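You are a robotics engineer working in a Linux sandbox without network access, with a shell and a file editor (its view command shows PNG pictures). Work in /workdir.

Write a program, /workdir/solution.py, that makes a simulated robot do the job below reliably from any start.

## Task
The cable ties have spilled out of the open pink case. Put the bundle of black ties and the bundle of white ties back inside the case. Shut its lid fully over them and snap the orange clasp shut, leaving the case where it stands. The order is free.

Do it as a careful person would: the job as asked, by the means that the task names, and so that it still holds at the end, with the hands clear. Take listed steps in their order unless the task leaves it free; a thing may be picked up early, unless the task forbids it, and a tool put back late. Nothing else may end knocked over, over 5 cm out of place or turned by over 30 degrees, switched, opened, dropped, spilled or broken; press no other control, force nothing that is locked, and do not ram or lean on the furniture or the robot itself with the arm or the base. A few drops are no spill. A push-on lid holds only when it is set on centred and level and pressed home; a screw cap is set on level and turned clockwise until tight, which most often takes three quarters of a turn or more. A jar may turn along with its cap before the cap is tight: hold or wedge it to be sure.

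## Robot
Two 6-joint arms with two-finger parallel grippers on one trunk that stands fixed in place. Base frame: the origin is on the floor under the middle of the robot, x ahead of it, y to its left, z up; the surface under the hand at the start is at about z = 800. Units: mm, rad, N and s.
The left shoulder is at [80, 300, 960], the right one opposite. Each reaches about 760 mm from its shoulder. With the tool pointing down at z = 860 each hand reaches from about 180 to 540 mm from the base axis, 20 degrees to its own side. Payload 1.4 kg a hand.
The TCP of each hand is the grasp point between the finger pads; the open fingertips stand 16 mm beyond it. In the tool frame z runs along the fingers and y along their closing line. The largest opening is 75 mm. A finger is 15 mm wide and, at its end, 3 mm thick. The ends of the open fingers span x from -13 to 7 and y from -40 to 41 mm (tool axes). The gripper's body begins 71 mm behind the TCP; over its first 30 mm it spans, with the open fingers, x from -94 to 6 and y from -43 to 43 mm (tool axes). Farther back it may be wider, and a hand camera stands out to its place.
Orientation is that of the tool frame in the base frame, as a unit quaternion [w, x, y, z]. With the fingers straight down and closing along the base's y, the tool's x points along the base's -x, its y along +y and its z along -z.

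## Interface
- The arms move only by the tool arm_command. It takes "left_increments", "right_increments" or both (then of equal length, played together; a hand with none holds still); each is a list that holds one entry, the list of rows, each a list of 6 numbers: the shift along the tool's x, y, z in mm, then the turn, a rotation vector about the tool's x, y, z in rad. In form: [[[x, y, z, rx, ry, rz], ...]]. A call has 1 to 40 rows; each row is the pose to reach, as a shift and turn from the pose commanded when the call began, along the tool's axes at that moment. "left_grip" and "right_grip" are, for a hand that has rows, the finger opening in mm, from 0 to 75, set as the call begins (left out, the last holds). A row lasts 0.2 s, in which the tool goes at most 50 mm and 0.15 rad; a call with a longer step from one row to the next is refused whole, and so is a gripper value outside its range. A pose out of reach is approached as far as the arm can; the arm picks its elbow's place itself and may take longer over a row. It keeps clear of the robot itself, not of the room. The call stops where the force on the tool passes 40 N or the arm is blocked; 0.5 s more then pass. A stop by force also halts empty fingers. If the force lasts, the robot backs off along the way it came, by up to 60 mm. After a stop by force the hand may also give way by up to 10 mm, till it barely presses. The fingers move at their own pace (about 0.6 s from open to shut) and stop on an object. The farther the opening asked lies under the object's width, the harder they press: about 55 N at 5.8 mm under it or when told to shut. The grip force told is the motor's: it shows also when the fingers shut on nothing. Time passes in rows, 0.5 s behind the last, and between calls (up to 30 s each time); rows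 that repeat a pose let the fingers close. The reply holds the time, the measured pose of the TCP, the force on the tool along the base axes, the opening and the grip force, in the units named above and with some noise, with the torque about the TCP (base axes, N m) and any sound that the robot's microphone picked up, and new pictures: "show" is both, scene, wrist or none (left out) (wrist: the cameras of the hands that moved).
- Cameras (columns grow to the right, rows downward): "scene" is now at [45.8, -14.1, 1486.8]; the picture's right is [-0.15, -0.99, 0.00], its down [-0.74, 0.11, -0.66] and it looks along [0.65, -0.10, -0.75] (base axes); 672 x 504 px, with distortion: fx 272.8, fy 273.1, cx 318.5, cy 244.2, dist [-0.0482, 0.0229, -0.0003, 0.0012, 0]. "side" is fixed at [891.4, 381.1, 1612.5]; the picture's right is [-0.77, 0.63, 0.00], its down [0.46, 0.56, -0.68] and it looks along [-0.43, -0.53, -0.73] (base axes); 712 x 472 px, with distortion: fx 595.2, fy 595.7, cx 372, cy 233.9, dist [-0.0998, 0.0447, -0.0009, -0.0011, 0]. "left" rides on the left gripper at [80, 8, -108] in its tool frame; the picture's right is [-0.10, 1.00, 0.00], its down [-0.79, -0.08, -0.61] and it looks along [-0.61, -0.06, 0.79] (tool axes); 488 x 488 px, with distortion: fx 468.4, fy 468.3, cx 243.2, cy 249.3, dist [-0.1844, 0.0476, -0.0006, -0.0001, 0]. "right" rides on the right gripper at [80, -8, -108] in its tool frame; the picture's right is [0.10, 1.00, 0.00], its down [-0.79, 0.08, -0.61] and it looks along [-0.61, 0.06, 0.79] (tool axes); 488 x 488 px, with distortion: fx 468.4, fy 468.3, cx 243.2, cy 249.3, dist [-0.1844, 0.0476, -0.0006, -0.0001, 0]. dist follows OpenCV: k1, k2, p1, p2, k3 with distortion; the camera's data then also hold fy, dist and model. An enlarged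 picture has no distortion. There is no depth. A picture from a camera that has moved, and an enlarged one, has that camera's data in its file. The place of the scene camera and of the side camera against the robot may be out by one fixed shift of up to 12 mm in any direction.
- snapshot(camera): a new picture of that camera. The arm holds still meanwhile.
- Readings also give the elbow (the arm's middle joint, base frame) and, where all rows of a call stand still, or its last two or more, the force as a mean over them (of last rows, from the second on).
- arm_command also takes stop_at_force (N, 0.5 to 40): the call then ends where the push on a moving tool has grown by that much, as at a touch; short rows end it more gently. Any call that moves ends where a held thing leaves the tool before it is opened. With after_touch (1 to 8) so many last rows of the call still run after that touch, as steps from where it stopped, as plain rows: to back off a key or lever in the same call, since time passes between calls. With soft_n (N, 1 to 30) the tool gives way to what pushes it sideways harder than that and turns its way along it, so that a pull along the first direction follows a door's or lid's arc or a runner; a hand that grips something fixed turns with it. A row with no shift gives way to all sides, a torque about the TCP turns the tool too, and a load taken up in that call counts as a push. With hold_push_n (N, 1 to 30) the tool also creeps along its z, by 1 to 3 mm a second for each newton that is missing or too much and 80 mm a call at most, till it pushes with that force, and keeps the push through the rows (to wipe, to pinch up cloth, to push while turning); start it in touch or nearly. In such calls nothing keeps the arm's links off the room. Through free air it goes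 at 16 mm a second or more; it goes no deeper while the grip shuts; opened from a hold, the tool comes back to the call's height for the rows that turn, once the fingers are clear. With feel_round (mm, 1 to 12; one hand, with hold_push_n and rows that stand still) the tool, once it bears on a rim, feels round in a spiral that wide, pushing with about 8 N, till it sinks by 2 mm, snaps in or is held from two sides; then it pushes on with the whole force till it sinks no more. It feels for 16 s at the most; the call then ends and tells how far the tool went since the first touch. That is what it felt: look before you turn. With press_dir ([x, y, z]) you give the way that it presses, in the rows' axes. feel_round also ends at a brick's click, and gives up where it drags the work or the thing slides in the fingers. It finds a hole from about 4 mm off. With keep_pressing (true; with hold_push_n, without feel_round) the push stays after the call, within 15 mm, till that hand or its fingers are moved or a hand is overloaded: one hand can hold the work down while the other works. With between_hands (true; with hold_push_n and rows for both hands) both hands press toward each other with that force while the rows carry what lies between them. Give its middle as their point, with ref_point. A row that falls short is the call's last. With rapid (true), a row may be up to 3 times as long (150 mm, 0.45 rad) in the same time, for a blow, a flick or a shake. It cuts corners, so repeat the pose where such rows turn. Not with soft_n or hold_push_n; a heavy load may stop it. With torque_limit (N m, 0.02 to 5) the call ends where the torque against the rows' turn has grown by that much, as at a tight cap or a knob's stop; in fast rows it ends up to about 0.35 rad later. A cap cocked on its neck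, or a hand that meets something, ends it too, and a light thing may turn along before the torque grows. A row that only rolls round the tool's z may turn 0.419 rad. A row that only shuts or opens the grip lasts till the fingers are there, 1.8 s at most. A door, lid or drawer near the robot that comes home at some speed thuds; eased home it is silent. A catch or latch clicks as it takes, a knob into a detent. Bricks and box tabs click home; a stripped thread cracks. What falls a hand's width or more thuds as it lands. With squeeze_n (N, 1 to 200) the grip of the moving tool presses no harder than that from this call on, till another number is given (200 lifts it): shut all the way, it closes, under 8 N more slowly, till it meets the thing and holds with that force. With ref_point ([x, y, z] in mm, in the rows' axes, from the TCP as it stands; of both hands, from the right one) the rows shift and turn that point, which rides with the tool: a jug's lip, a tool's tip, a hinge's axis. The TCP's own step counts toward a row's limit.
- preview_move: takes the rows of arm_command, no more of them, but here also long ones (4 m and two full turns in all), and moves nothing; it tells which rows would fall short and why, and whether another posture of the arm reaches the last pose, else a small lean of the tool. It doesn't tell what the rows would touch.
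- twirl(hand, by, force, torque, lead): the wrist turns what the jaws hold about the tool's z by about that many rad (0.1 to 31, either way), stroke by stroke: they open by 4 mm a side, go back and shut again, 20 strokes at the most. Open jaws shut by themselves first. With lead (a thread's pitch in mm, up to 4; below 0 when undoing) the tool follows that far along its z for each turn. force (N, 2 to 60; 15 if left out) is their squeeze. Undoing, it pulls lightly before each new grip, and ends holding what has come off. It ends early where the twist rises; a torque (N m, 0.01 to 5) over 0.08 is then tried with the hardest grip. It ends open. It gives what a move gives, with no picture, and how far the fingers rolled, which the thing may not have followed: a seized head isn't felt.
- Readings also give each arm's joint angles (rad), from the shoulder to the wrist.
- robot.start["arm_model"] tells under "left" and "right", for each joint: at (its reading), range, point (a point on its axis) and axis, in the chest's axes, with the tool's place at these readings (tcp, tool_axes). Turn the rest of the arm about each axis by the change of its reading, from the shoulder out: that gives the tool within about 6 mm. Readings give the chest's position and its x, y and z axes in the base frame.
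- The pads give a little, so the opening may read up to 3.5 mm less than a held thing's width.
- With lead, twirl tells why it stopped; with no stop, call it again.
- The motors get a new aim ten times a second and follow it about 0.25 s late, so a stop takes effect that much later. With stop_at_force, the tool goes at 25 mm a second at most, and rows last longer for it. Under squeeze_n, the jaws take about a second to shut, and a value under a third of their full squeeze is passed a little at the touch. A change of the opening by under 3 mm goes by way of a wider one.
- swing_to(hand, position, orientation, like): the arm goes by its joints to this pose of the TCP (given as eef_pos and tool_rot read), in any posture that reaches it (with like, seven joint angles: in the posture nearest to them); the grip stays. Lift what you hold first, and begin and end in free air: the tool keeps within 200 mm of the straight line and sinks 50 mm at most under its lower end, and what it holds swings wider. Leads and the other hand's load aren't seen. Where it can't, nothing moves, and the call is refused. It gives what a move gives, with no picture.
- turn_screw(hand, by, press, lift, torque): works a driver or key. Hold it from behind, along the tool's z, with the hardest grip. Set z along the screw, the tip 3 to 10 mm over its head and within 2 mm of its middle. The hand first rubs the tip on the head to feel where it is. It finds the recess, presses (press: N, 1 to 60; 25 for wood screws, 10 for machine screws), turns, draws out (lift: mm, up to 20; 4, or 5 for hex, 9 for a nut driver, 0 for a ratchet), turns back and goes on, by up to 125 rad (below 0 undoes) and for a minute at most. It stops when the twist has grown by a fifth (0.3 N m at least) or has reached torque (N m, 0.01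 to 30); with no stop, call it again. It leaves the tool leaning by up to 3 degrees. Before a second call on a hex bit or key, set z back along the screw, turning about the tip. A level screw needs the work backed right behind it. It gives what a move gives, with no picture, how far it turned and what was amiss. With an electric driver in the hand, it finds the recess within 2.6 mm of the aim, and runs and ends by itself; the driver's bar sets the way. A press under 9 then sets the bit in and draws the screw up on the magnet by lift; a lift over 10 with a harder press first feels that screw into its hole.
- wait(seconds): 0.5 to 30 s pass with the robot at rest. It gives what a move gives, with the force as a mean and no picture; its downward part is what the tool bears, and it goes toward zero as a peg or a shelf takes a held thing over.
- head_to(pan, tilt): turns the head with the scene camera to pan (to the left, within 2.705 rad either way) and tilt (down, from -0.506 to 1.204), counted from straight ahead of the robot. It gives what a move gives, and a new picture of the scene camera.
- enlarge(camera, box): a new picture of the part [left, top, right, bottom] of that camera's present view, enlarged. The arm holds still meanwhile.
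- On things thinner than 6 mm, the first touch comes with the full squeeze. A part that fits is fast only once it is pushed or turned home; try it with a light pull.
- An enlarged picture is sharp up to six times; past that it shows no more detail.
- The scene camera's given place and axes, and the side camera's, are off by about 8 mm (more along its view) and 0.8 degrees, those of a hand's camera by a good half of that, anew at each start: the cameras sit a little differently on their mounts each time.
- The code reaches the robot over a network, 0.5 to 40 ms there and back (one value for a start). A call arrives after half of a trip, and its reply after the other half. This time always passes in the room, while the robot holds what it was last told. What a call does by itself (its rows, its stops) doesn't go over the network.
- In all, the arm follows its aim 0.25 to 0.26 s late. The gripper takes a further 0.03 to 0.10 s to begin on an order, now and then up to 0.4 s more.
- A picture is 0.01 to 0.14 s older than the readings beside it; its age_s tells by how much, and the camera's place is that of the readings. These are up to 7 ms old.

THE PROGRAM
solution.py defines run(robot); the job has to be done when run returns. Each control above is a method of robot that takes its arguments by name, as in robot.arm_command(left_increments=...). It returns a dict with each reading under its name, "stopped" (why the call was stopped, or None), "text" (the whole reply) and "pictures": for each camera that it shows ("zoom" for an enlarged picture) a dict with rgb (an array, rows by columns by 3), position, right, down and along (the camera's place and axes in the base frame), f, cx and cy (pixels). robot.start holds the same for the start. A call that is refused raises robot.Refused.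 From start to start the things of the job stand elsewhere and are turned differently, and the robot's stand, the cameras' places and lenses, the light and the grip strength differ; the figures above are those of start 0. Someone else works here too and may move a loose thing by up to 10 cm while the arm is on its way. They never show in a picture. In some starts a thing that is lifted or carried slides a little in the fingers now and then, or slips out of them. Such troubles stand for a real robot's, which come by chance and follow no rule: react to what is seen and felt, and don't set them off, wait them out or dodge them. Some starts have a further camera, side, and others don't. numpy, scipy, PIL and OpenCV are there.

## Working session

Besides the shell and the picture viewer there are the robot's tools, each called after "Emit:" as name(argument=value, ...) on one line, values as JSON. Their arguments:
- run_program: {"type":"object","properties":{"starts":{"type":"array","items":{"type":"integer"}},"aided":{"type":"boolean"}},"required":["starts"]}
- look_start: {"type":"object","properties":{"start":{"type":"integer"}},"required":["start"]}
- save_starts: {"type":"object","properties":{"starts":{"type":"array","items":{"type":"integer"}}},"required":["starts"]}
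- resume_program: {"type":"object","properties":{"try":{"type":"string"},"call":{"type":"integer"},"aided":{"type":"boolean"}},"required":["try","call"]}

Start 0 reads:
time_s: 0.0
left_eef_pos: [392.7, 302.3, 889.6]
left_tool_rot: [-0.01, -0.002, 1.0, 0.0]
left_contact_force: [-0.5, -0.2, 0.3]
left_moment: [-0.03, 0.0, -0.03]
left_finger_gap: 74.9
left_grip_force: 0.2
left_joint angles: [-0.007, 0.464, 0.0, 1.616, 1.08, 1.571, -0.003]
left_elbow: [197.9, 302.5, 1197.8]
right_eef_pos: [396.8, -299.1, 884.6]
right_tool_rot: [0.0, -0.003, 1.0, 0.003]
right_contact_force: [-0.1, -1.0, 0.4]
right_moment: [0.0, -0.03, 0.04]
right_finger_gap: 74.8
right_grip_force: 0.1
right_joint angles: [0.0, 0.466, 0.0, 1.63, 1.045, 1.564, -0.005]
right_elbow: [199.1, -299.6, 1195.8]
chest position: [-0.0, -0.0, 960.1]
chest axes: [[1.0, 0.0, 0.0], [0.0, 1.0, 0.0], [0.0, 0.0, 1.0]]
head pan, tilt: [-0.152, 0.852]
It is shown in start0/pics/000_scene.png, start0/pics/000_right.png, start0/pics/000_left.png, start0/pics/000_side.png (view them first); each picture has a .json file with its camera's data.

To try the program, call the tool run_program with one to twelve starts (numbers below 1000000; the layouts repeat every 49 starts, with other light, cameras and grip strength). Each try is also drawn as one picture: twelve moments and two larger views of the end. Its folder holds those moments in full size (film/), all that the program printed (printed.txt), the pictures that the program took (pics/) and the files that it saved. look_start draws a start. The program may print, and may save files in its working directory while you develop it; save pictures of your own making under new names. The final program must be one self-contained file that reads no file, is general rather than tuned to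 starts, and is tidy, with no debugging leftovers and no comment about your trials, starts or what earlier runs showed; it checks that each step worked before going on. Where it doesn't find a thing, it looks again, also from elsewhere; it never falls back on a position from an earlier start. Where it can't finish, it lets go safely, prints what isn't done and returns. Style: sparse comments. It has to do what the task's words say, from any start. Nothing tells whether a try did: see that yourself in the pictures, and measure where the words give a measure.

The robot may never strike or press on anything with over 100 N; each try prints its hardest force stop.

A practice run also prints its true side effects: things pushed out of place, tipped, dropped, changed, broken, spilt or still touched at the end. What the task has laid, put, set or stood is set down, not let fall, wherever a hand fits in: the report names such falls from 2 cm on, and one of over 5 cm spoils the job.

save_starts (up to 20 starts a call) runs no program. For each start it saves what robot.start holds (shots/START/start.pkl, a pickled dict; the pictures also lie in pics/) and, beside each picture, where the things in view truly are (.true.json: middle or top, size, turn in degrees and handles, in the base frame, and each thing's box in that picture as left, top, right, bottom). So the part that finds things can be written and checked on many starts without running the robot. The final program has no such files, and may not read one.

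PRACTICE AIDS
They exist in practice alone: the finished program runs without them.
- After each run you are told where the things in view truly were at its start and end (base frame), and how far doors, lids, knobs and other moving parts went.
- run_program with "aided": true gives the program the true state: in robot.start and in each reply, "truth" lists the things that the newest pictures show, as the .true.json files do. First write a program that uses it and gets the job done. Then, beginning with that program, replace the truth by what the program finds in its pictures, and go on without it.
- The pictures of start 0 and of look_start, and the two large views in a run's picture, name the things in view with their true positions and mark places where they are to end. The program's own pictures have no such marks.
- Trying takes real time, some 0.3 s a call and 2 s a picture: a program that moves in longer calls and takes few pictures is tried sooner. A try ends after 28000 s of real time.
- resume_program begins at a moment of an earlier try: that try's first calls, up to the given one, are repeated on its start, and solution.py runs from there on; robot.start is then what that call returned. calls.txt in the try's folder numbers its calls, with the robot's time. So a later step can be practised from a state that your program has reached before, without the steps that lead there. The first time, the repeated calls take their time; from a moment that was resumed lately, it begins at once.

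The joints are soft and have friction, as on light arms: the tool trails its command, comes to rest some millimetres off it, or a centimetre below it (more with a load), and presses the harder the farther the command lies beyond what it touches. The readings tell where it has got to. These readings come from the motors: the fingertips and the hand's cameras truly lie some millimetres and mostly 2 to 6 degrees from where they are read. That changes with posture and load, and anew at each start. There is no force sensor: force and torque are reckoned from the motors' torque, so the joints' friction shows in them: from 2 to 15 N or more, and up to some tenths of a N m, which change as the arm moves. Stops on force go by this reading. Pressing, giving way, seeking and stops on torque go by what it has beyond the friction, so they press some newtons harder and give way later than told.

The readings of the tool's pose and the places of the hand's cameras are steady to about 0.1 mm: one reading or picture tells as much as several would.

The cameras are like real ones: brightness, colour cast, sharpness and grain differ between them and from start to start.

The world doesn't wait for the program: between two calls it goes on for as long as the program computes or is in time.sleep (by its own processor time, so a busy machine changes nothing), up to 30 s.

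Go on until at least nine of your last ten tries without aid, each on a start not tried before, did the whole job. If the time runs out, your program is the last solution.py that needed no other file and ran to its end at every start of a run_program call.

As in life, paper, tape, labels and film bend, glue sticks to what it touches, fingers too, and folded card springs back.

```bash
cd /workdir; ls -laR . | head -50; cat start0/pics/*.json; nproc; free -g; python3 -V
```

```text
.:
total 16
drwxr-xr-x  4 agent agent 4096 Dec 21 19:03 .
drwxr-xr-x 22 root  root  4096 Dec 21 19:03 ..
drwxr-xr-x  2 agent agent 4096 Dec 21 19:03 pics
drwxr-xr-x  3 agent agent 4096 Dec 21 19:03 start0

./pics:
total 8
drwxr-xr-x 2 agent agent 4096 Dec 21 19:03 .
drwxr-xr-x 4 agent agent 4096 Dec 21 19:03 ..

./start0:
total 12
drwxr-xr-x 3 agent agent 4096 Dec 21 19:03 .
drwxr-xr-x 4 agent agent 4096 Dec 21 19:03 ..
drwxr-xr-x 2 agent agent 4096 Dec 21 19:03 pics

./start0/pics:
total 1520
drwxr-xr-x 2 agent agent   4096 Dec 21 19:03 .
drwxr-xr-x 3 agent agent   4096 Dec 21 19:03 ..
-rw-r--r-- 1 agent agent    275 Jan  1  1970 000_left.json
-rw-r--r-- 1 agent agent 238583 Jan  1  1970 000_left.png
-rw-r--r-- 1 agent agent    275 Jan  1  1970 000_right.json
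-rw-r--r-- 1 agent agent 269132 Jan  1  1970 000_right.png
-rw-r--r-- 1 agent agent    275 Jan  1  1970 000_scene.json
-rw-r--r-- 1 agent agent 475160 Jan  1  1970 000_scene.png
-rw-r--r-- 1 agent agent    276 Jan  1  1970 000_side.json
-rw-r--r-- 1 agent agent 537844 Jan  1  1970 000_side.png
{"position": [314.3, 310.3, 998.9], "right": [0.0935, 0.9956, -0.0038], "down": [0.7996, -0.0728, 0.596], "along": [0.5932, -0.0588, -0.803], "f": 468.4, "cx": 243.2, "cy": 249.3, "fy": 468.3, "dist": [-0.1844, 0.0476, -0.0006, -0.0001, 0], "model": "radial", "age_s": 0.037}{"position": [317.2, -308.9, 992.1], "right": [-0.1033, 0.9947, 0.0067], "down": [0.788, 0.0777, 0.6107], "along": [0.6069, 0.0684, -0.7918], "f": 468.4, "cx": 243.2, "cy": 249.3, "fy": 468.3, "dist": [-0.1844, 0.0476, -0.0006, -0.0001, 0], "model": "radial", "age_s": 0.017}{"position": [45.8, -14.1, 1486.8], "right": [-0.1515, -0.9885, 0.0], "down": [-0.7442, 0.1141, -0.6582], "along": [0.6506, -0.0997, -0.7529], "f": 272.8, "cx": 318.5, "cy": 244.2, "fy": 273.1, "dist": [-0.0482, 0.0229, -0.0003, 0.0012, 0], "model": "radial", "age_s": 0.031}{"position": [891.4, 381.1, 1612.5], "right": [-0.7733, 0.6341, 0.0], "down": [0.4627, 0.5643, -0.6837], "along": [-0.4335, -0.5287, -0.7297], "f": 595.2, "cx": 372.0, "cy": 233.9, "fy": 595.7, "dist": [-0.0998, 0.0447, -0.0009, -0.0011, 0], "model": "radial", "age_s": 0.037}2
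               total        used        free      shared  buff/cache   available
Mem:               3           0           3           0           0           3
Swap:              0           0           0
Python 3.13.15
```

View /workdir/start0/pics/000_scene.png

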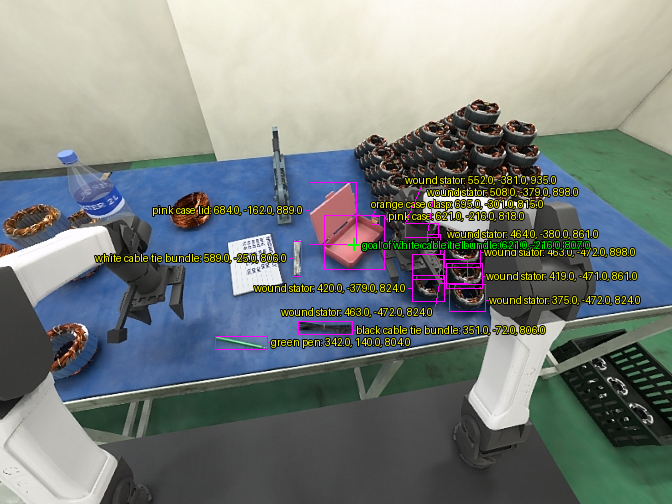

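View /workdir/start0/pics/000_right.png

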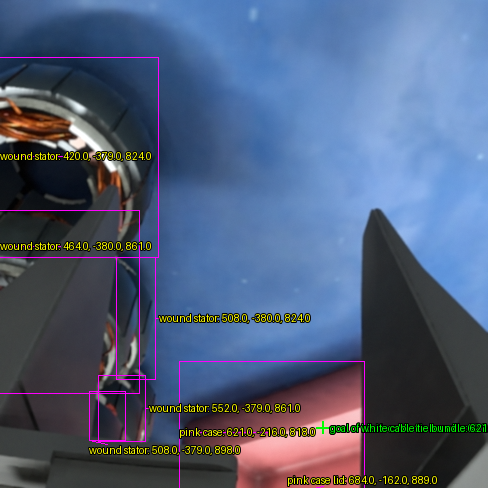

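View /workdir/start0/pics/000_left.png

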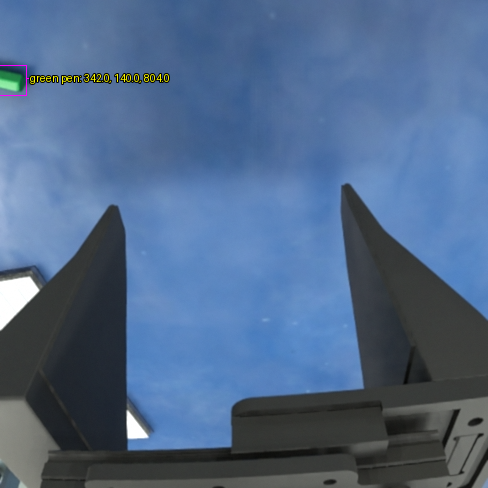

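View /workdir/start0/pics/000_side.png

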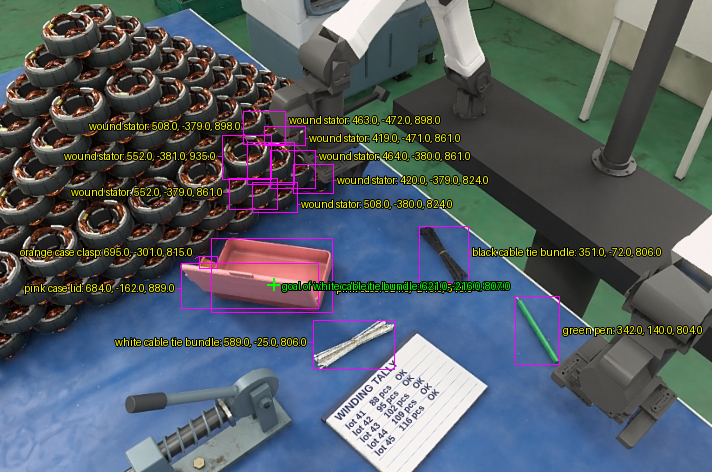

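Emit:
save_starts(starts=[0,1,2,3,4,5,6,7,8,9,10,11,12,13,14,15,16,17,18,19])

```text
shots/0: start.pkl, pics/000_scene.true.json, pics/000_right.true.json, pics/000_left.true.json, pics/000_side.true.json
shots/1: start.pkl, pics/000_scene.true.json, pics/000_right.true.json, pics/000_left.true.json, pics/000_side.true.json
shots/2: start.pkl, pics/000_scene.true.json, pics/000_right.true.json, pics/000_left.true.json, pics/000_side.true.json
shots/3: start.pkl, pics/000_scene.true.json, pics/000_right.true.json, pics/000_left.true.json, pics/000_side.true.json
shots/4: start.pkl, pics/000_scene.true.json, pics/000_right.true.json, pics/000_left.true.json, pics/000_side.true.json
shots/5: start.pkl, pics/000_scene.true.json, pics/000_right.true.json, pics/000_left.true.json, pics/000_side.true.json
shots/6: start.pkl, pics/000_scene.true.json, pics/000_right.true.json, pics/000_left.true.json, pics/000_side.true.json
shots/7: start.pkl, pics/000_scene.true.json, pics/000_right.true.json, pics/000_left.true.json, pics/000_side.true.json
shots/8: start.pkl, pics/000_scene.true.json, pics/000_right.true.json, pics/000_left.true.json, pics/000_side.true.json
shots/9: start.pkl, pics/000_scene.true.json, pics/000_right.true.json, pics/000_left.true.json, pics/000_side.true.json
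shots/10: start.pkl, pics/000_scene.true.json, pics/000_right.true.json, pics/000_left.true.json, pics/000_side.true.json
shots/11: start.pkl, pics/000_scene.true.json, pics/000_right.true.json, pics/000_left.true.json, pics/000_side.true.json
shots/12: start.pkl, pics/000_scene.true.json, pics/000_right.true.json, pics/000_left.true.json, pics/000_side.true.json
shots/13: start.pkl, pics/000_scene.true.json, pics/000_right.true.json, pics/000_left.true.json, pics/000_side.true.json
shots/14: start.pkl, pics/000_scene.true.json, pics/000_right.true.json, pics/000_left.true.json, pics/000_side.true.json
shots/15: start.pkl, pics/000_scene.true.json, pics/000_right.true.json, pics/000_left.true.json, pics/000_side.true.json
shots/16: start.pkl, pics/000_scene.true.json, pics/000_right.true.json, pics/000_left.true.json, pics/000_side.true.json
shots/17: start.pkl, pics/000_scene.true.json, pics/000_right.true.json, pics/000_left.true.json, pics/000_side.true.json
start 18: the simulator could not run this start; take another
shots/19: start.pkl, pics/000_scene.true.json, pics/000_right.true.json, pics/000_left.true.json, pics/000_side.true.json
```

```bash
cd /workdir; ls -R shots | head -40; cat shots/0/pics/*scene.true.json; python3 -c "import cv2, scipy, numpy; print(cv2.__version__, scipy.__version__, numpy.__version__)"; pip list 2>/dev/null
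```

```text
shots:
0
1
10
11
12
13
14
15
16
17
19
2
3
4
5
6
7
8
9

shots/0:
pics
start.pkl

shots/0/pics:
000_left.json
000_left.png
000_left.true.json
000_right.json
000_right.png
000_right.true.json
000_scene.json
000_scene.png
000_scene.true.json
000_side.json
000_side.png
000_side.true.json

shots/1:
{"time_s": 0.0, "things": [{"name": "black cable tie bundle", "centre": [351.0, -72.0, 806.0], "size": [139.0, 26.0, 12.0], "yaw": -103.0, "tilt": 0, "foot_top_z": [800.0, 812.0], "box": [298, 321, 352, 334]}, {"name": "pink case", "centre": [621.0, -216.0, 818.0], "size": [190.0, 110.0, 36.0], "yaw": -49.0, "tilt": 0, "foot_top_z": [800.0, 836.0], "box": [324, 215, 384, 269]}, {"name": "white cable tie bundle", "centre": [589.0, -25.0, 806.0], "size": [139.0, 26.0, 12.0], "yaw": -6.0, "tilt": 0, "foot_top_z": [800.0, 812.0], "box": [293, 241, 301, 276]}, {"name": "pink case lid", "centre": [684.0, -162.0, 889.0], "handles": [[700.0, -147.0, 949.0]], "moves": "turns", "axis": [-0.66, 0.75, 0.0], "pivot": [665.0, -178.0, 836.0], "now": 110.0, "shut_open": [0.0, 110.0], "box": [309, 182, 356, 244]}, {"name": "orange case clasp", "centre": [695.0, -301.0, 815.0], "handles": [[706.0, -313.0, 816.0]], "moves": "turns", "axis": [0.75, 0.66, 0.0], "pivot": [686.0, -290.0, 816.0], "now": 70.0, "shut_open": [0.0, 70.0], "box": [371, 216, 379, 224]}, {"name": "wound stator", "centre": [420.0, -379.0, 824.0], "size": [85.0, 85.0, 49.0], "yaw": 178.0, "tilt": 0, "foot_top_z": [800.0, 849.0], "box": [412, 275, 444, 301]}, {"name": "wound stator", "centre": [464.0, -380.0, 861.0], "size": [85.0, 85.0, 49.0], "yaw": -92.0, "tilt": 0, "foot_top_z": [837.0, 886.0], "box": [412, 254, 443, 279]}, {"name": "wound stator", "centre": [508.0, -379.0, 898.0], "size": [85.0, 85.0, 49.0], "yaw":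 179.0, "tilt": 0, "foot_top_z": [874.0, 923.0], "box": [427, 234, 440, 254]}, {"name": "wound stator", "centre": [508.0, -380.0, 824.0], "size": [85.0, 85.0, 49.0], "yaw": -89.0, "tilt": 0, "foot_top_z": [800.0, 849.0]}, {"name": "wound stator", "centre": [419.0, -471.0, 861.0], "size": [85.0, 85.0, 49.0], "yaw": -88.0, "tilt": 0, "foot_top_z": [837.0, 886.0], "box": [446, 263, 482, 288]}, {"name": "wound stator", "centre": [552.0, -379.0, 861.0], "size": [85.0, 85.0, 49.0], "yaw": 179.0, "tilt": 0, "foot_top_z": [837.0, 886.0]}, {"name": "wound stator", "centre": [552.0, -381.0, 935.0], "size": [85.0, 85.0, 49.0], "yaw": 180.0, "tilt": 0, "foot_top_z": [911.0, 960.0], "box": [405, 223, 438, 237]}, {"name": "wound stator", "centre": [375.0, -472.0, 824.0], "size": [85.0, 85.0, 49.0], "yaw": 179.0, "tilt": 0, "foot_top_z": [800.0, 849.0], "box": [449, 284, 485, 311]}, {"name": "wound stator", "centre": [463.0, -472.0, 898.0], "size": [85.0, 85.0, 49.0], "yaw": -180.0, "tilt": 0, "foot_top_z": [874.0, 923.0], "box": [444, 242, 480, 267]}, {"name": "green pen", "centre": [342.0, 140.0, 804.0], "size": [136.0, 9.0, 8.0], "yaw": -110.0, "tilt": 0, "foot_top_z": [800.0, 808.0], "box": [215, 336, 267, 349]}, {"name": "wound stator", "centre": [463.0, -472.0, 824.0], "size": [85.0, 85.0, 49.0], "yaw": 179.0, "tilt": 0, "foot_top_z": [800.0, 849.0], "box": [439, 259, 467, 283]}]}4.12.0 1.16.1 2.3.5
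```

Emit:
save_starts(starts=[20,21,22,23,24,25,26,27,28,29,30,31,32,33,34,35,36,37,38,39])

```text
shots/20: start.pkl, pics/000_scene.true.json, pics/000_right.true.json, pics/000_left.true.json, pics/000_side.true.json
shots/21: start.pkl, pics/000_scene.true.json, pics/000_right.true.json, pics/000_left.true.json, pics/000_side.true.json
shots/22: start.pkl, pics/000_scene.true.json, pics/000_right.true.json, pics/000_left.true.json, pics/000_side.true.json
shots/23: start.pkl, pics/000_scene.true.json, pics/000_right.true.json, pics/000_left.true.json, pics/000_side.true.json
shots/24: start.pkl, pics/000_scene.true.json, pics/000_right.true.json, pics/000_left.true.json, pics/000_side.true.json
shots/25: start.pkl, pics/000_scene.true.json, pics/000_right.true.json, pics/000_left.true.json, pics/000_side.true.json
shots/26: start.pkl, pics/000_scene.true.json, pics/000_right.true.json, pics/000_left.true.json, pics/000_side.true.json
shots/27: start.pkl, pics/000_scene.true.json, pics/000_right.true.json, pics/000_left.true.json, pics/000_side.true.json
shots/28: start.pkl, pics/000_scene.true.json, pics/000_right.true.json, pics/000_left.true.json, pics/000_side.true.json
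shots/29: start.pkl, pics/000_scene.true.json, pics/000_right.true.json, pics/000_left.true.json, pics/000_side.true.json
shots/30: start.pkl, pics/000_scene.true.json, pics/000_right.true.json, pics/000_left.true.json, pics/000_side.true.json
shots/31: start.pkl, pics/000_scene.true.json, pics/000_right.true.json, pics/000_left.true.json, pics/000_side.true.json
shots/32: start.pkl, pics/000_scene.true.json, pics/000_right.true.json, pics/000_left.true.json, pics/000_side.true.json
shots/33: start.pkl, pics/000_scene.true.json, pics/000_right.true.json, pics/000_left.true.json, pics/000_side.true.json
shots/34: start.pkl, pics/000_scene.true.json, pics/000_right.true.json, pics/000_left.true.json, pics/000_side.true.json
shots/35: start.pkl, pics/000_scene.true.json, pics/000_right.true.json, pics/000_left.true.json, pics/000_side.true.json
shots/36: start.pkl, pics/000_scene.true.json, pics/000_right.true.json, pics/000_left.true.json, pics/000_side.true.json
shots/37: start.pkl, pics/000_scene.true.json, pics/000_right.true.json, pics/000_left.true.json, pics/000_side.true.json
shots/38: start.pkl, pics/000_scene.true.json, pics/000_right.true.json, pics/000_left.true.json, pics/000_side.true.json
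shots/39: start.pkl, pics/000_scene.true.json, pics/000_right.true.json, pics/000_left.true.json, pics/000_side.true.json
```

Emit:
save_starts(starts=[40,41,42,43,44,45,46,47,48,49,50,51,67])

```text
shots/40: start.pkl, pics/000_scene.true.json, pics/000_right.true.json, pics/000_left.true.json, pics/000_side.true.json
shots/41: start.pkl, pics/000_scene.true.json, pics/000_right.true.json, pics/000_left.true.json, pics/000_side.true.json
shots/42: start.pkl, pics/000_scene.true.json, pics/000_right.true.json, pics/000_left.true.json, pics/000_side.true.json
shots/43: start.pkl, pics/000_scene.true.json, pics/000_right.true.json, pics/000_left.true.json, pics/000_side.true.json
shots/44: start.pkl, pics/000_scene.true.json, pics/000_right.true.json, pics/000_left.true.json, pics/000_side.true.json
shots/45: start.pkl, pics/000_scene.true.json, pics/000_right.true.json, pics/000_left.true.json, pics/000_side.true.json
shots/46: start.pkl, pics/000_scene.true.json, pics/000_right.true.json, pics/000_left.true.json, pics/000_side.true.json
shots/47: start.pkl, pics/000_scene.true.json, pics/000_right.true.json, pics/000_left.true.json, pics/000_side.true.json
shots/48: start.pkl, pics/000_scene.true.json, pics/000_right.true.json, pics/000_left.true.json, pics/000_side.true.json
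shots/49: start.pkl, pics/000_scene.true.json, pics/000_right.true.json, pics/000_left.true.json, pics/000_side.true.json
shots/50: start.pkl, pics/000_scene.true.json, pics/000_right.true.json, pics/000_left.true.json, pics/000_side.true.json
shots/51: start.pkl, pics/000_scene.true.json, pics/000_right.true.json, pics/000_left.true.json, pics/000_side.true.json
shots/67: start.pkl, pics/000_scene.true.json, pics/000_right.true.json, pics/000_left.true.json, pics/000_side.true.json
```

```bash
cd /workdir; cat > summ.py <<'E'
import json,glob,os,pickle,numpy as np
for s in sorted(int(x) for x in os.listdir('shots')):
    d=f'shots/{s}/pics/'
    T={}
    for f in glob.glob(d+'*.true.json'):
        for t in json.load(open(f))['things']:
            T.setdefault(t['name'],t)
    st=pickle.load(open(f'shots/{s}/start.pkl','rb'))
    c=T.get('pink case'); l=T.get('pink case lid'); k=T.get('orange case clasp')
    b=T.get('black cable tie bundle'); w=T.get('white cable tie bundle')
    f=lambda t:(t['centre'],t['yaw'],t['size']) if t else None
    print(s,'side' in st['pictures'],'case',f(c),'lid',l and (l['pivot'],l['now']),'clasp',k and (k['pivot'],k['now']),'\n    B',f(b),'W',f(w),[n for n in T if 'case' not in n and 'bundle' not in n], st['left_eef_pos'],st['right_eef_pos'])
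E
python3 summ.py; python3 -c "
import pickle
st=pickle.load(open('shots/0/start.pkl','rb'))
for k,v in st.items():
    if k!='pictures': print(k,':',v)
print({k:{a:(b if a!='rgb' else b.shape) for a,b in v.items()} for k,v in st['pictures'].items()})
"
```

```text
0 True case ([621.0, -216.0, 818.0], -49.0, [190.0, 110.0, 36.0]) lid ([665.0, -178.0, 836.0], 110.0) clasp ([686.0, -290.0, 816.0], 70.0) 
    B ([351.0, -72.0, 806.0], -103.0, [139.0, 26.0, 12.0]) W ([589.0, -25.0, 806.0], -6.0, [139.0, 26.0, 12.0]) ['wound stator', 'green pen'] [392.7, 302.3, 889.6] [396.8, -299.1, 884.6]
1 True case ([583.0, 24.0, 818.0], -28.0, [190.0, 110.0, 36.0]) lid ([610.0, 75.0, 836.0], 110.0) clasp ([670.0, -22.0, 816.0], 70.0) 
    B ([377.0, 193.0, 806.0], -59.0, [139.0, 26.0, 12.0]) W ([591.0, 147.0, 806.0], 3.0, [139.0, 26.0, 12.0]) ['wound stator', 'green pen'] [398.4, 297.7, 886.4] [398.6, -302.9, 884.5]
2 True case ([613.0, -176.0, 818.0], -169.0, [190.0, 110.0, 36.0]) lid ([624.0, -233.0, 836.0], 110.0) clasp ([516.0, -194.0, 816.0], 70.0) 
    B ([344.0, -11.0, 806.0], -92.0, [139.0, 26.0, 12.0]) W ([518.0, -38.0, 806.0], 0.0, [139.0, 26.0, 12.0]) ['wound stator', 'green pen'] [393.9, 299.9, 890.0] [395.2, -302.7, 884.6]
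3 True case ([406.0, -106.0, 818.0], -25.0, [190.0, 110.0, 36.0]) lid ([430.0, -53.0, 836.0], 110.0) clasp ([495.0, -147.0, 816.0], 70.0) 
    B ([388.0, 84.0, 806.0], -75.0, [139.0, 26.0, 12.0]) W ([693.0, 112.0, 806.0], 30.0, [139.0, 26.0, 12.0]) ['wound stator', 'green pen', 'tally book'] [398.0, 299.5, 884.8] [307.7, -302.3, 884.4]
4 True case ([576.0, -12.0, 818.0], 169.0, [190.0, 110.0, 36.0]) lid ([565.0, -69.0, 836.0], 110.0) clasp ([479.0, 6.0, 816.0], 70.0) 
    B ([414.0, 81.0, 806.0], 67.0, [139.0, 26.0, 12.0]) W ([574.0, 127.0, 806.0], -38.0, [139.0, 26.0, 12.0]) ['green pen', 'wound stator'] [397.6, 297.7, 885.3] [398.4, -299.8, 884.7]
5 True case ([590.0, -187.0, 818.0], -114.0, [190.0, 110.0, 36.0]) lid ([643.0, -211.0, 836.0], 110.0) clasp ([550.0, -277.0, 816.0], 70.0) 
    B ([423.0, 109.0, 806.0], 158.0, [139.0, 26.0, 12.0]) W ([687.0, 56.0, 806.0], 178.0, [139.0, 26.0, 12.0]) ['green pen', 'wound stator'] [395.6, 299.6, 887.0] [397.6, -297.6, 884.3]
6 True case ([468.0, -166.0, 818.0], 78.0, [190.0, 110.0, 36.0]) lid ([411.0, -154.0, 836.0], 110.0) clasp ([489.0, -70.0, 816.0], 70.0) 
    B ([263.0, -50.0, 806.0], 90.0, [139.0, 26.0, 12.0]) W ([620.0, 9.0, 806.0], -19.0, [139.0, 26.0, 12.0]) ['wound stator', 'green pen'] [399.3, 300.4, 886.1] [484.7, -197.0, 876.5]
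7 True case ([510.0, -26.0, 818.0], 173.0, [190.0, 110.0, 36.0]) lid ([503.0, -84.0, 836.0], 110.0) clasp ([412.0, -14.0, 816.0], 70.0) 
    B ([366.0, 132.0, 806.0], 10.0, [139.0, 26.0, 12.0]) W ([723.0, 48.0, 806.0], 153.0, [139.0, 26.0, 12.0]) ['wound stator', 'green pen'] [397.1, 300.7, 884.6] [305.5, -300.1, 884.1]
8 True case ([509.0, -42.0, 818.0], -154.0, [190.0, 110.0, 36.0]) lid ([535.0, -94.0, 836.0], 110.0) clasp ([421.0, -86.0, 816.0], 70.0) 
    B ([302.0, 59.0, 806.0], 74.0, [139.0, 26.0, 12.0]) W ([532.0, 119.0, 806.0], 3.0, [139.0, 26.0, 12.0]) ['wound stator', 'green pen'] [397.9, 297.4, 885.4] [398.2, -303.2, 884.6]
9 True case ([625.0, -76.0, 818.0], -117.0, [190.0, 110.0, 36.0]) lid ([677.0, -103.0, 836.0], 110.0) clasp ([580.0, -164.0, 816.0], 70.0) 
    B ([462.0, 54.0, 806.0], -125.0, [139.0, 26.0, 12.0]) W ([585.0, 124.0, 806.0], -86.0, [139.0, 26.0, 12.0]) ['wound stator', 'green pen'] [398.1, 300.5, 886.0] [398.5, -300.6, 885.1]
10 True case ([713.0, -153.0, 818.0], 168.0, [190.0, 110.0, 36.0]) lid ([701.0, -210.0, 836.0], 110.0) clasp ([617.0, -132.0, 816.0], 70.0) 
    B ([365.0, 11.0, 806.0], -138.0, [139.0, 26.0, 12.0]) W ([617.0, -15.0, 806.0], 34.0, [139.0, 26.0, 12.0]) ['wound stator', 'green pen'] [397.5, 297.6, 885.6] [399.3, -303.0, 884.6]
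11 True case ([449.0, -87.0, 818.0], -157.0, [190.0, 110.0, 36.0]) lid ([472.0, -140.0, 836.0], 110.0) clasp ([359.0, -126.0, 816.0], 70.0) 
    B ([394.0, 136.0, 806.0], 37.0, [139.0, 26.0, 12.0]) W ([636.0, 41.0, 806.0], -77.0, [139.0, 26.0, 12.0]) ['wound stator', 'green pen'] [397.1, 299.5, 885.9] [397.4, -299.9, 885.1]
12 True case ([513.0, -144.0, 818.0], 104.0, [190.0, 110.0, 36.0]) lid ([457.0, -158.0, 836.0], 110.0) clasp ([489.0, -49.0, 816.0], 70.0) 
    B ([309.0, -65.0, 806.0], 68.0, [139.0, 26.0, 12.0]) W ([514.0, 13.0, 806.0], 0.0, [139.0, 26.0, 12.0]) ['wound stator', 'green pen'] [397.5, 299.9, 885.2] [306.8, -299.9, 884.1]
13 True case ([586.0, -164.0, 818.0], 51.0, [190.0, 110.0, 36.0]) lid ([541.0, -127.0, 836.0], 110.0) clasp ([649.0, -88.0, 816.0], 70.0) 
    B ([417.0, 90.0, 806.0], -143.0, [139.0, 26.0, 12.0]) W ([716.0, 82.0, 806.0], 74.0, [139.0, 26.0, 12.0]) ['wound stator', 'green pen'] [397.4, 302.2, 884.8] [398.9, -303.0, 884.7]
14 True case ([463.0, -115.0, 818.0], 165.0, [190.0, 110.0, 36.0]) lid ([448.0, -171.0, 836.0], 110.0) clasp ([368.0, -90.0, 816.0], 70.0) 
    B ([372.0, 209.0, 806.0], 72.0, [139.0, 26.0, 12.0]) W ([501.0, 87.0, 806.0], 70.0, [139.0, 26.0, 12.0]) ['wound stator', 'green pen', 'tally book'] [398.0, 301.5, 884.3] [307.7, -302.2, 884.3]
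15 True case ([589.0, -83.0, 818.0], -98.0, [190.0, 110.0, 36.0]) lid ([646.0, -91.0, 836.0], 110.0) clasp ([575.0, -181.0, 816.0], 70.0) 
    B ([318.0, 52.0, 806.0], -71.0, [139.0, 26.0, 12.0]) W ([555.0, 155.0, 806.0], -158.0, [139.0, 26.0, 12.0]) ['wound stator', 'green pen', 'tally book'] [397.9, 299.0, 884.9] [306.9, -299.6, 884.5]
16 True case ([642.0, 36.0, 818.0], -166.0, [190.0, 110.0, 36.0]) lid ([656.0, -20.0, 836.0], 110.0) clasp ([546.0, 13.0, 816.0], 70.0) 
    B ([488.0, 212.0, 806.0], 83.0, [139.0, 26.0, 12.0]) W ([631.0, 236.0, 806.0], 41.0, [139.0, 26.0, 12.0]) ['wound stator', 'green pen'] [397.9, 299.7, 885.1] [306.3, -297.9, 884.5]
17 True case ([622.0, -4.0, 818.0], 79.0, [190.0, 110.0, 36.0]) lid ([565.0, 7.0, 836.0], 110.0) clasp ([640.0, 93.0, 816.0], 70.0) 
    B ([405.0, 91.0, 806.0], -166.0, [139.0, 26.0, 12.0]) W ([597.0, 206.0, 806.0], 2.0, [139.0, 26.0, 12.0]) ['wound stator', 'green pen'] [397.0, 300.5, 885.3] [397.9, -300.2, 884.3]
19 True case ([652.0, -156.0, 818.0], 70.0, [190.0, 110.0, 36.0]) lid ([598.0, -136.0, 836.0], 110.0) clasp ([686.0, -64.0, 816.0], 70.0) 
    B ([385.0, 0.0, 806.0], 50.0, [139.0, 26.0, 12.0]) W ([688.0, -9.0, 806.0], 180.0, [139.0, 26.0, 12.0]) ['wound stator', 'green pen'] [396.1, 303.3, 886.7] [398.2, -302.4, 884.5]
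20 True case ([692.0, -195.0, 818.0], 93.0, [190.0, 110.0, 36.0]) lid ([634.0, -198.0, 836.0], 110.0) clasp ([687.0, -97.0, 816.0], 70.0) 
    B ([360.0, 64.0, 806.0], 5.0, [139.0, 26.0, 12.0]) W ([575.0, -29.0, 806.0], -86.0, [139.0, 26.0, 12.0]) ['wound stator', 'green pen'] [397.3, 300.5, 885.8] [398.7, -300.2, 884.4]
21 True case ([447.0, -39.0, 818.0], -179.0, [190.0, 110.0, 36.0]) lid ([448.0, -97.0, 836.0], 110.0) clasp ([349.0, -41.0, 816.0], 70.0) 
    B ([380.0, 215.0, 806.0], -144.0, [139.0, 26.0, 12.0]) W ([646.0, 122.0, 806.0], 171.0, [139.0, 26.0, 12.0]) ['wound stator', 'green pen'] [397.3, 299.7, 886.2] [308.6, -302.2, 885.0]
22 True case ([514.0, -115.0, 818.0], -159.0, [190.0, 110.0, 36.0]) lid ([535.0, -169.0, 836.0], 110.0) clasp ([422.0, -150.0, 816.0], 70.0) 
    B ([453.0, 84.0, 806.0], -69.0, [139.0, 26.0, 12.0]) W ([727.0, 21.0, 806.0], -136.0, [139.0, 26.0, 12.0]) ['green pen', 'wound stator'] [396.4, 300.5, 884.9] [306.1, -300.1, 884.3]
23 True case ([645.0, -211.0, 818.0], -10.0, [190.0, 110.0, 36.0]) lid ([655.0, -154.0, 836.0], 110.0) clasp ([742.0, -229.0, 816.0], 70.0) 
    B ([335.0, -136.0, 806.0], -133.0, [139.0, 26.0, 12.0]) W ([480.0, -93.0, 806.0], -77.0, [139.0, 26.0, 12.0]) ['wound stator', 'green pen'] [393.0, 300.7, 885.2] [305.1, -299.2, 883.9]
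24 True case ([528.0, -28.0, 818.0], -39.0, [190.0, 110.0, 36.0]) lid ([564.0, 17.0, 836.0], 110.0) clasp ([605.0, -89.0, 816.0], 70.0) 
    B ([387.0, 140.0, 806.0], 37.0, [139.0, 26.0, 12.0]) W ([590.0, 131.0, 806.0], -173.0, [139.0, 26.0, 12.0]) ['wound stator', 'green pen'] [396.6, 297.2, 885.5] [398.5, -299.4, 885.3]
25 True case ([620.0, -163.0, 818.0], -1.0, [190.0, 110.0, 36.0]) lid ([621.0, -105.0, 836.0], 110.0) clasp ([718.0, -164.0, 816.0], 70.0) 
    B ([438.0, -15.0, 806.0], -9.0, [139.0, 26.0, 12.0]) W ([690.0, 34.0, 806.0], -109.0, [139.0, 26.0, 12.0]) ['wound stator', 'green pen'] [397.8, 303.4, 885.3] [396.0, -302.4, 884.7]
26 True case ([503.0, -84.0, 818.0], -8.0, [190.0, 110.0, 36.0]) lid ([512.0, -27.0, 836.0], 110.0) clasp ([600.0, -99.0, 816.0], 70.0) 
    B ([367.0, 202.0, 806.0], 98.0, [139.0, 26.0, 12.0]) W ([568.0, 143.0, 806.0], 88.0, [139.0, 26.0, 12.0]) ['wound stator', 'green pen'] [396.9, 297.3, 884.9] [399.8, -299.5, 884.5]
27 True case ([408.0, -151.0, 818.0], -93.0, [190.0, 110.0, 36.0]) lid ([466.0, -154.0, 836.0], 110.0) clasp ([403.0, -249.0, 816.0], 70.0) 
    B ([368.0, 5.0, 806.0], -20.0, [139.0, 26.0, 12.0]) W ([603.0, 8.0, 806.0], 36.0, [139.0, 26.0, 12.0]) ['wound stator', 'green pen', 'tally book'] [399.1, 301.2, 885.1] [398.3, -298.1, 884.1]
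28 True case ([441.0, -106.0, 818.0], -91.0, [190.0, 110.0, 36.0]) lid ([499.0, -107.0, 836.0], 110.0) clasp ([439.0, -204.0, 816.0], 70.0) 
    B ([298.0, 90.0, 806.0], -18.0, [139.0, 26.0, 12.0]) W ([590.0, 19.0, 806.0], -29.0, [139.0, 26.0, 12.0]) ['wound stator', 'green pen', 'tally book'] [397.9, 298.8, 885.3] [303.1, -299.3, 884.4]
29 True case ([524.0, 14.0, 818.0], -90.0, [190.0, 110.0, 36.0]) lid ([582.0, 14.0, 836.0], 110.0) clasp ([524.0, -84.0, 816.0], 70.0) 
    B ([391.0, 233.0, 806.0], -3.0, [139.0, 26.0, 12.0]) W ([623.0, 266.0, 806.0], -42.0, [139.0, 26.0, 12.0]) ['wound stator', 'green pen'] [395.8, 299.1, 887.0] [306.3, -298.1, 884.2]
30 True case ([529.0, -152.0, 818.0], -159.0, [190.0, 110.0, 36.0]) lid ([549.0, -207.0, 836.0], 109.9) clasp ([437.0, -187.0, 816.0], 70.0) 
    B ([306.0, -2.0, 806.0], 92.0, [139.0, 26.0, 12.0]) W ([538.0, -4.0, 806.0], 29.0, [139.0, 26.0, 12.0]) ['wound stator', 'green pen'] [398.2, 299.2, 887.5] [398.6, -298.8, 885.8]
31 True case ([572.0, -74.0, 818.0], 17.0, [190.0, 110.0, 36.0]) lid ([555.0, -19.0, 836.0], 110.0) clasp ([666.0, -45.0, 816.0], 70.0) 
    B ([445.0, 206.0, 806.0], -97.0, [139.0, 26.0, 12.0]) W ([588.0, 199.0, 806.0], 25.0, [139.0, 26.0, 12.0]) ['wound stator', 'green pen'] [397.0, 302.6, 885.8] [307.0, -298.1, 884.3]
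32 True case ([486.0, -182.0, 818.0], -1.0, [190.0, 110.0, 36.0]) lid ([487.0, -124.0, 836.0], 110.0) clasp ([584.0, -184.0, 816.0], 70.0) 
    B ([348.0, 35.0, 806.0], -178.0, [139.0, 26.0, 12.0]) W ([702.0, -54.0, 806.0], 80.0, [139.0, 26.0, 12.0]) ['wound stator', 'green pen'] [396.6, 300.0, 886.9] [397.7, -299.4, 884.7]
33 True case ([650.0, -166.0, 818.0], -15.0, [190.0, 110.0, 36.0]) lid ([665.0, -110.0, 836.0], 110.0) clasp ([745.0, -191.0, 816.0], 70.0) 
    B ([502.0, -7.0, 806.0], -85.0, [139.0, 26.0, 12.0]) W ([611.0, -17.0, 806.0], 38.0, [139.0, 26.0, 12.0]) ['wound stator', 'green pen'] [397.7, 301.0, 885.3] [397.5, -300.5, 884.9]
34 True case ([477.0, -58.0, 818.0], 166.0, [190.0, 110.0, 36.0]) lid ([462.0, -114.0, 836.0], 110.0) clasp ([382.0, -33.0, 816.0], 70.0) 
    B ([307.0, 38.0, 806.0], -94.0, [139.0, 26.0, 12.0]) W ([650.0, -30.0, 806.0], -90.0, [139.0, 26.0, 12.0]) ['wound stator', 'green pen'] [397.4, 302.8, 886.0] [308.1, -302.2, 884.4]
35 True case ([523.0, -136.0, 818.0], -88.0, [190.0, 110.0, 36.0]) lid ([581.0, -134.0, 836.0], 110.0) clasp ([526.0, -234.0, 816.0], 70.0) 
    B ([375.0, 19.0, 806.0], -179.0, [139.0, 26.0, 12.0]) W ([610.0, 66.0, 806.0], -180.0, [139.0, 26.0, 12.0]) ['green pen', 'wound stator'] [393.6, 302.7, 889.7] [396.4, -303.0, 884.5]
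36 True case ([653.0, -21.0, 818.0], 169.0, [190.0, 110.0, 36.0]) lid ([642.0, -78.0, 836.0], 110.0) clasp ([556.0, -3.0, 816.0], 70.0) 
    B ([465.0, 74.0, 806.0], -123.0, [139.0, 26.0, 12.0]) W ([696.0, 135.0, 806.0], -49.0, [139.0, 26.0, 12.0]) ['wound stator', 'green pen'] [398.0, 297.3, 885.1] [303.5, -300.2, 884.2]
37 True case ([648.0, -139.0, 818.0], 94.0, [190.0, 110.0, 36.0]) lid ([590.0, -143.0, 836.0], 110.0) clasp ([642.0, -41.0, 816.0], 70.0) 
    B ([337.0, 42.0, 806.0], -57.0, [139.0, 26.0, 12.0]) W ([506.0, -28.0, 806.0], -127.0, [139.0, 26.0, 12.0]) ['wound stator', 'green pen'] [397.0, 298.5, 885.4] [398.0, -302.6, 884.4]
38 True case ([524.0, 2.0, 818.0], 109.0, [190.0, 110.0, 36.0]) lid ([469.0, -16.0, 836.0], 110.0) clasp ([493.0, 95.0, 816.0], 70.0) 
    B ([374.0, 176.0, 806.0], 36.0, [139.0, 26.0, 12.0]) W ([727.0, 148.0, 806.0], 69.0, [139.0, 26.0, 12.0]) ['wound stator', 'green pen'] [397.3, 299.3, 886.2] [399.1, -297.8, 885.0]
39 True case ([709.0, -181.0, 818.0], -173.0, [190.0, 110.0, 36.0]) lid ([716.0, -239.0, 836.0], 110.0) clasp ([611.0, -193.0, 816.0], 70.0) 
    B ([417.0, 64.0, 806.0], -89.0, [139.0, 26.0, 12.0]) W ([587.0, -83.0, 806.0], -4.0, [139.0, 26.0, 12.0]) ['wound stator', 'green pen'] [397.1, 297.7, 884.9] [397.8, -302.9, 884.4]
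40 True case ([625.0, -212.0, 818.0], 29.0, [190.0, 110.0, 36.0]) lid ([597.0, -161.0, 836.0], 110.0) clasp ([711.0, -164.0, 816.0], 70.0) 
    B ([328.0, -88.0, 806.0], 125.0, [139.0, 26.0, 12.0]) W ([647.0, -34.0, 806.0], -93.0, [139.0, 26.0, 12.0]) ['wound stator', 'green pen'] [397.0, 301.1, 884.2] [308.2, -299.9, 884.4]
41 True case ([488.0, -165.0, 818.0], 59.0, [190.0, 110.0, 36.0]) lid ([438.0, -135.0, 836.0], 110.0) clasp ([539.0, -81.0, 816.0], 70.0) 
    B ([410.0, 73.0, 806.0], 126.0, [139.0, 26.0, 12.0]) W ([682.0, 31.0, 806.0], 47.0, [139.0, 26.0, 12.0]) ['green pen', 'tally book', 'slotted stator', 'wound stator'] [398.5, 296.9, 885.1] [399.4, -300.0, 884.3]
42 True case ([702.0, -129.0, 818.0], -103.0, [190.0, 110.0, 36.0]) lid ([759.0, -142.0, 836.0], 110.0) clasp ([680.0, -225.0, 816.0], 70.0) 
    B ([377.0, 68.0, 806.0], -84.0, [139.0, 26.0, 12.0]) W ([726.0, 66.0, 806.0], -102.0, [139.0, 26.0, 12.0]) ['wound stator', 'green pen'] [398.1, 300.5, 885.0] [396.6, -302.2, 884.3]
43 True case ([598.0, -207.0, 818.0], 7.0, [190.0, 110.0, 36.0]) lid ([591.0, -149.0, 836.0], 110.0) clasp ([696.0, -196.0, 816.0], 70.0) 
    B ([324.0, 48.0, 806.0], 12.0, [139.0, 26.0, 12.0]) W ([732.0, -56.0, 806.0], -69.0, [139.0, 26.0, 12.0]) ['wound stator', 'green pen'] [397.7, 300.5, 885.5] [396.8, -302.6, 884.2]
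44 True case ([623.0, -175.0, 818.0], -13.0, [190.0, 110.0, 36.0]) lid ([636.0, -118.0, 836.0], 110.0) clasp ([719.0, -196.0, 816.0], 70.0) 
    B ([361.0, 3.0, 806.0], 26.0, [139.0, 26.0, 12.0]) W ([647.0, 5.0, 806.0], -119.0, [139.0, 26.0, 12.0]) ['wound stator', 'green pen'] [399.0, 302.8, 884.3] [306.4, -300.0, 884.1]
45 True case ([634.0, -126.0, 818.0], -172.0, [190.0, 110.0, 36.0]) lid ([642.0, -184.0, 836.0], 110.0) clasp ([536.0, -139.0, 816.0], 70.0) 
    B ([372.0, -16.0, 806.0], -77.0, [139.0, 26.0, 12.0]) W ([544.0, 5.0, 806.0], 155.0, [139.0, 26.0, 12.0]) ['wound stator', 'green pen'] [397.7, 300.8, 885.5] [393.6, -300.7, 884.8]
46 True case ([547.0, -126.0, 818.0], -89.0, [190.0, 110.0, 36.0]) lid ([605.0, -125.0, 836.0], 110.0) clasp ([548.0, -224.0, 816.0], 70.0) 
    B ([372.0, 24.0, 806.0], 43.0, [139.0, 26.0, 12.0]) W ([530.0, 24.0, 806.0], 22.0, [139.0, 26.0, 12.0]) ['wound stator', 'green pen'] [396.7, 299.5, 886.5] [394.3, -303.0, 885.2]
47 True case ([433.0, -98.0, 818.0], 9.0, [190.0, 110.0, 36.0]) lid ([424.0, -41.0, 836.0], 110.0) clasp ([530.0, -83.0, 816.0], 70.0) 
    B ([354.0, 138.0, 806.0], -9.0, [139.0, 26.0, 12.0]) W ([629.0, 35.0, 806.0], 53.0, [139.0, 26.0, 12.0]) ['green pen', 'wound stator', 'slotted stator', 'tally book'] [395.2, 297.4, 886.1] [393.7, -300.4, 884.2]
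48 True case ([504.0, -1.0, 818.0], 178.0, [190.0, 110.0, 36.0]) lid ([502.0, -59.0, 836.0], 110.0) clasp ([406.0, 2.0, 816.0], 70.0) 
    B ([361.0, 199.0, 806.0], -130.0, [139.0, 26.0, 12.0]) W ([695.0, 114.0, 806.0], 66.0, [139.0, 26.0, 12.0]) ['green pen', 'wound stator'] [399.3, 299.9, 884.9] [395.2, -299.6, 884.3]
49 True case ([621.0, -216.0, 818.0], -49.0, [190.0, 110.0, 36.0]) lid ([665.0, -178.0, 836.0], 110.0) clasp ([686.0, -290.0, 816.0], 70.0) 
    B ([351.0, -72.0, 806.0], -103.0, [139.0, 26.0, 12.0]) W ([589.0, -25.0, 806.0], -6.0, [139.0, 26.0, 12.0]) ['wound stator', 'green pen'] [394.0, 300.0, 890.8] [396.8, -298.9, 884.5]
50 True case ([583.0, 24.0, 818.0], -28.0, [190.0, 110.0, 36.0]) lid ([610.0, 75.0, 836.0], 110.0) clasp ([670.0, -22.0, 816.0], 70.0) 
    B ([377.0, 193.0, 806.0], -59.0, [139.0, 26.0, 12.0]) W ([591.0, 147.0, 806.0], 3.0, [139.0, 26.0, 12.0]) ['wound stator', 'green pen'] [398.5, 301.8, 885.4] [398.6, -300.0, 884.2]
51 True case ([613.0, -176.0, 818.0], -169.0, [190.0, 110.0, 36.0]) lid ([624.0, -233.0, 836.0], 110.0) clasp ([516.0, -194.0, 816.0], 70.0) 
    B ([344.0, -11.0, 806.0], -92.0, [139.0, 26.0, 12.0]) W ([518.0, -38.0, 806.0], 0.0, [139.0, 26.0, 12.0]) ['wound stator', 'green pen'] [393.1, 299.4, 887.4] [394.8, -300.8, 884.7]
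67 True case ([538.0, -177.0, 818.0], -157.0, [190.0, 110.0, 36.0]) lid ([561.0, -230.0, 836.0], 104.0) clasp ([448.0, -215.0, 816.0], 70.0) 
    B ([409.0, 36.0, 806.0], -83.0, [139.0, 26.0, 12.0]) W ([521.0, -39.0, 806.0], 160.0, [139.0, 26.0, 12.0]) ['wound stator', 'green pen'] [397.7, 300.2, 884.9] [397.6, -297.3, 884.7]
stopped : None
text : time_s: 0.0
left_eef_pos: [392.7, 302.3, 889.6]
left_tool_rot: [-0.01, -0.002, 1.0, 0.0]
left_contact_force: [-0.5, -0.2, 0.3]
left_moment: [-0.03, 0.0, -0.03]
left_finger_gap: 74.9
left_grip_force: 0.2
left_joint angles: [-0.007, 0.464, 0.0, 1.616, 1.08, 1.571, -0.003]
left_elbow: [197.9, 302.5, 1197.8]
right_eef_pos: [396.8, -299.1, 884.6]
right_tool_rot: [0.0, -0.003, 1.0, 0.003]
right_contact_force: [-0.1, -1.0, 0.4]
right_moment: [0.0, -0.03, 0.04]
right_finger_gap: 74.8
right_grip_force: 0.1
right_joint angles: [0.0, 0.466, 0.0, 1.63, 1.045, 1.564, -0.005]
right_elbow: [199.1, -299.6, 1195.8]
chest position: [-0.0, -0.0, 960.1]
chest axes: [[1.0, 0.0, 0.0], [0.0, 1.0, 0.0], [0.0, 0.0, 1.0]]
head pan, tilt: [-0.152, 0.852]
time_s : 0.0
left_eef_pos : [392.7, 302.3, 889.6]
left_tool_rot : [-0.01, -0.002, 1.0, 0.0]
left_contact_force : [-0.5, -0.2, 0.3]
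left_moment : [-0.03, 0.0, -0.03]
left_finger_gap : 74.9
left_grip_force : 0.2
left_joint angles : [-0.007, 0.464, 0.0, 1.616, 1.08, 1.571, -0.003]
left_elbow : [197.9, 302.5, 1197.8]
right_eef_pos : [396.8, -299.1, 884.6]
right_tool_rot : [0.0, -0.003, 1.0, 0.003]
right_contact_force : [-0.1, -1.0, 0.4]
right_moment : [0.0, -0.03, 0.04]
right_finger_gap : 74.8
right_grip_force : 0.1
right_joint angles : [0.0, 0.466, 0.0, 1.63, 1.045, 1.564, -0.005]
right_elbow : [199.1, -299.6, 1195.8]
chest position : [-0.0, -0.0, 960.1]
chest axes : [[1.0, 0.0, 0.0], [0.0, 1.0, 0.0], [0.0, 0.0, 1.0]]
head pan, tilt : [-0.152, 0.852]
arm_model : {'left': {'at': [-0.00698, 0.46443, 0.0, 1.6153, 1.08018, 1.5701, -0.00401], 'range': [[-2.58309, 3.01942], [-1.53589, 2.05949], [0.0, 0.0], [0.03491, 3.05433], [-1.53589, 1.53589], [0.03491, 3.10669], [-2.05949, 2.05949]], 'point': [[60.0, 300.0, -40.9], [80.0, 300.1, 0.0], [80.0, 300.1, 0.0], [198.3, 300.9, 236.0], [441.4, 302.6, 169.0], [479.6, 302.9, 94.3], [439.4, 302.6, 59.8]], 'axis': [[0.0, 0.0, -1.0], [-0.0069, 1.0, 0.0], [0.0, 0.0, 0.0], [-0.0069, 1.0, 0.0], [-0.0069, 1.0, 0.0], [0.9998, 0.0069, -0.0184], [0.0184, 0.0008, 0.9998]], 'slides': [False, False, False, False, False, False, False], 'tcp': [393.0, 302.4, -70.4], 'tool_axes': [[-0.9998, -0.0029, 0.0184], [-0.0029, 1.0, -0.0007], [-0.0184, -0.0008, -0.9998]]}, 'right': {'at': [-0.00017, 0.4667, 0.0, 1.62926, 1.0458, 1.56312, -0.00471], 'range': [[-2.58309, 3.01942], [-1.53589, 2.05949], [0.0, 0.0], [0.03491, 3.05433], [-1.53589, 1.53589], [0.03491, 3.10669], [-2.05949, 2.05949]], 'point': [[60.0, -300.0, -40.9], [80.0, -300.0, 0.0], [80.0, -300.0, 0.0], [198.8, -300.0, 235.8], [440.9, -300.1, 164.8], [480.3, -300.1, 90.8], [440.8, -299.8, 55.5]], 'axis': [[0.0, 0.0, 1.0], [0.0002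, 1.0, 0.0], [0.0, 0.0, 0.0], [0.0002, 1.0, 0.0], [0.0002, 1.0, 0.0], [-1.0, 0.0002, 0.0003], [-0.0003, 0.0077, -1.0]], 'slides': [False, False, False, False, False, False, False], 'tcp': [396.8, -299.0, -75.5], 'tool_axes': [[-1.0, -0.0045, 0.0002], [-0.0045, 1.0, 0.0077], [-0.0003, 0.0077, -1.0]]}}
{'scene': {'position': array([  45.8,  -14.1, 1486.8]), 'right': array([-0.1515, -0.9885,  0.    ]), 'down': array([-0.7442,  0.1141, -0.6582]), 'along': array([ 0.6506, -0.0997, -0.7529]), 'f': 272.8, 'cx': 318.5, 'cy': 244.2, 'fy': 273.1, 'dist': array([-0.0482,  0.0229, -0.0003,  0.0012,  0.    ]), 'model': 'radial', 'age_s': 0.031, 'rgb': (504, 672, 3)}, 'right': {'position': array([ 317.2, -308.9,  992.1]), 'right': array([-0.1033,  0.9947,  0.0067]), 'down': array([0.788 , 0.0777, 0.6107]), 'along': array([ 0.6069,  0.0684, -0.7918]), 'f': 468.4, 'cx': 243.2, 'cy': 249.3, 'fy': 468.3, 'dist': array([-1.844e-01,  4.760e-02, -6.000e-04, -1.000e-04,  0.000e+00]), 'model': 'radial', 'age_s': 0.017, 'rgb': (488, 488, 3)}, 'left': {'position': array([314.3, 310.3, 998.9]), 'right': array([ 0.0935,  0.9956, -0.0038]), 'down': array([ 0.7996, -0.0728,  0.596 ]), 'along': array([ 0.5932, -0.0588, -0.803 ]), 'f': 468.4, 'cx': 243.2, 'cy': 249.3, 'fy': 468.3, 'dist': array([-1.844e-01,  4.760e-02, -6.000e-04, -1.000e-04,  0.000e+00]), 'model': 'radial', 'age_s': 0.037, 'rgb': (488, 488, 3)}, 'side': {'position': array([ 891.4,  381.1, 1612.5]), 'right': array([-0.7733,  0.6341,  0.    ]), 'down': array([ 0.4627,  0.5643, -0.6837]), 'along': array([-0.4335, -0.5287, -0.7297]), 'f': 595.2, 'cx': 372.0, 'cy': 233.9, 'fy': 595.7, 'dist': array([-0.0998,  0.0447, -0.0009, -0.0011,  0.    ]), 'model': 'radial', 'age_s': 0.037, 'rgb': (472, 712, 3)}}
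```

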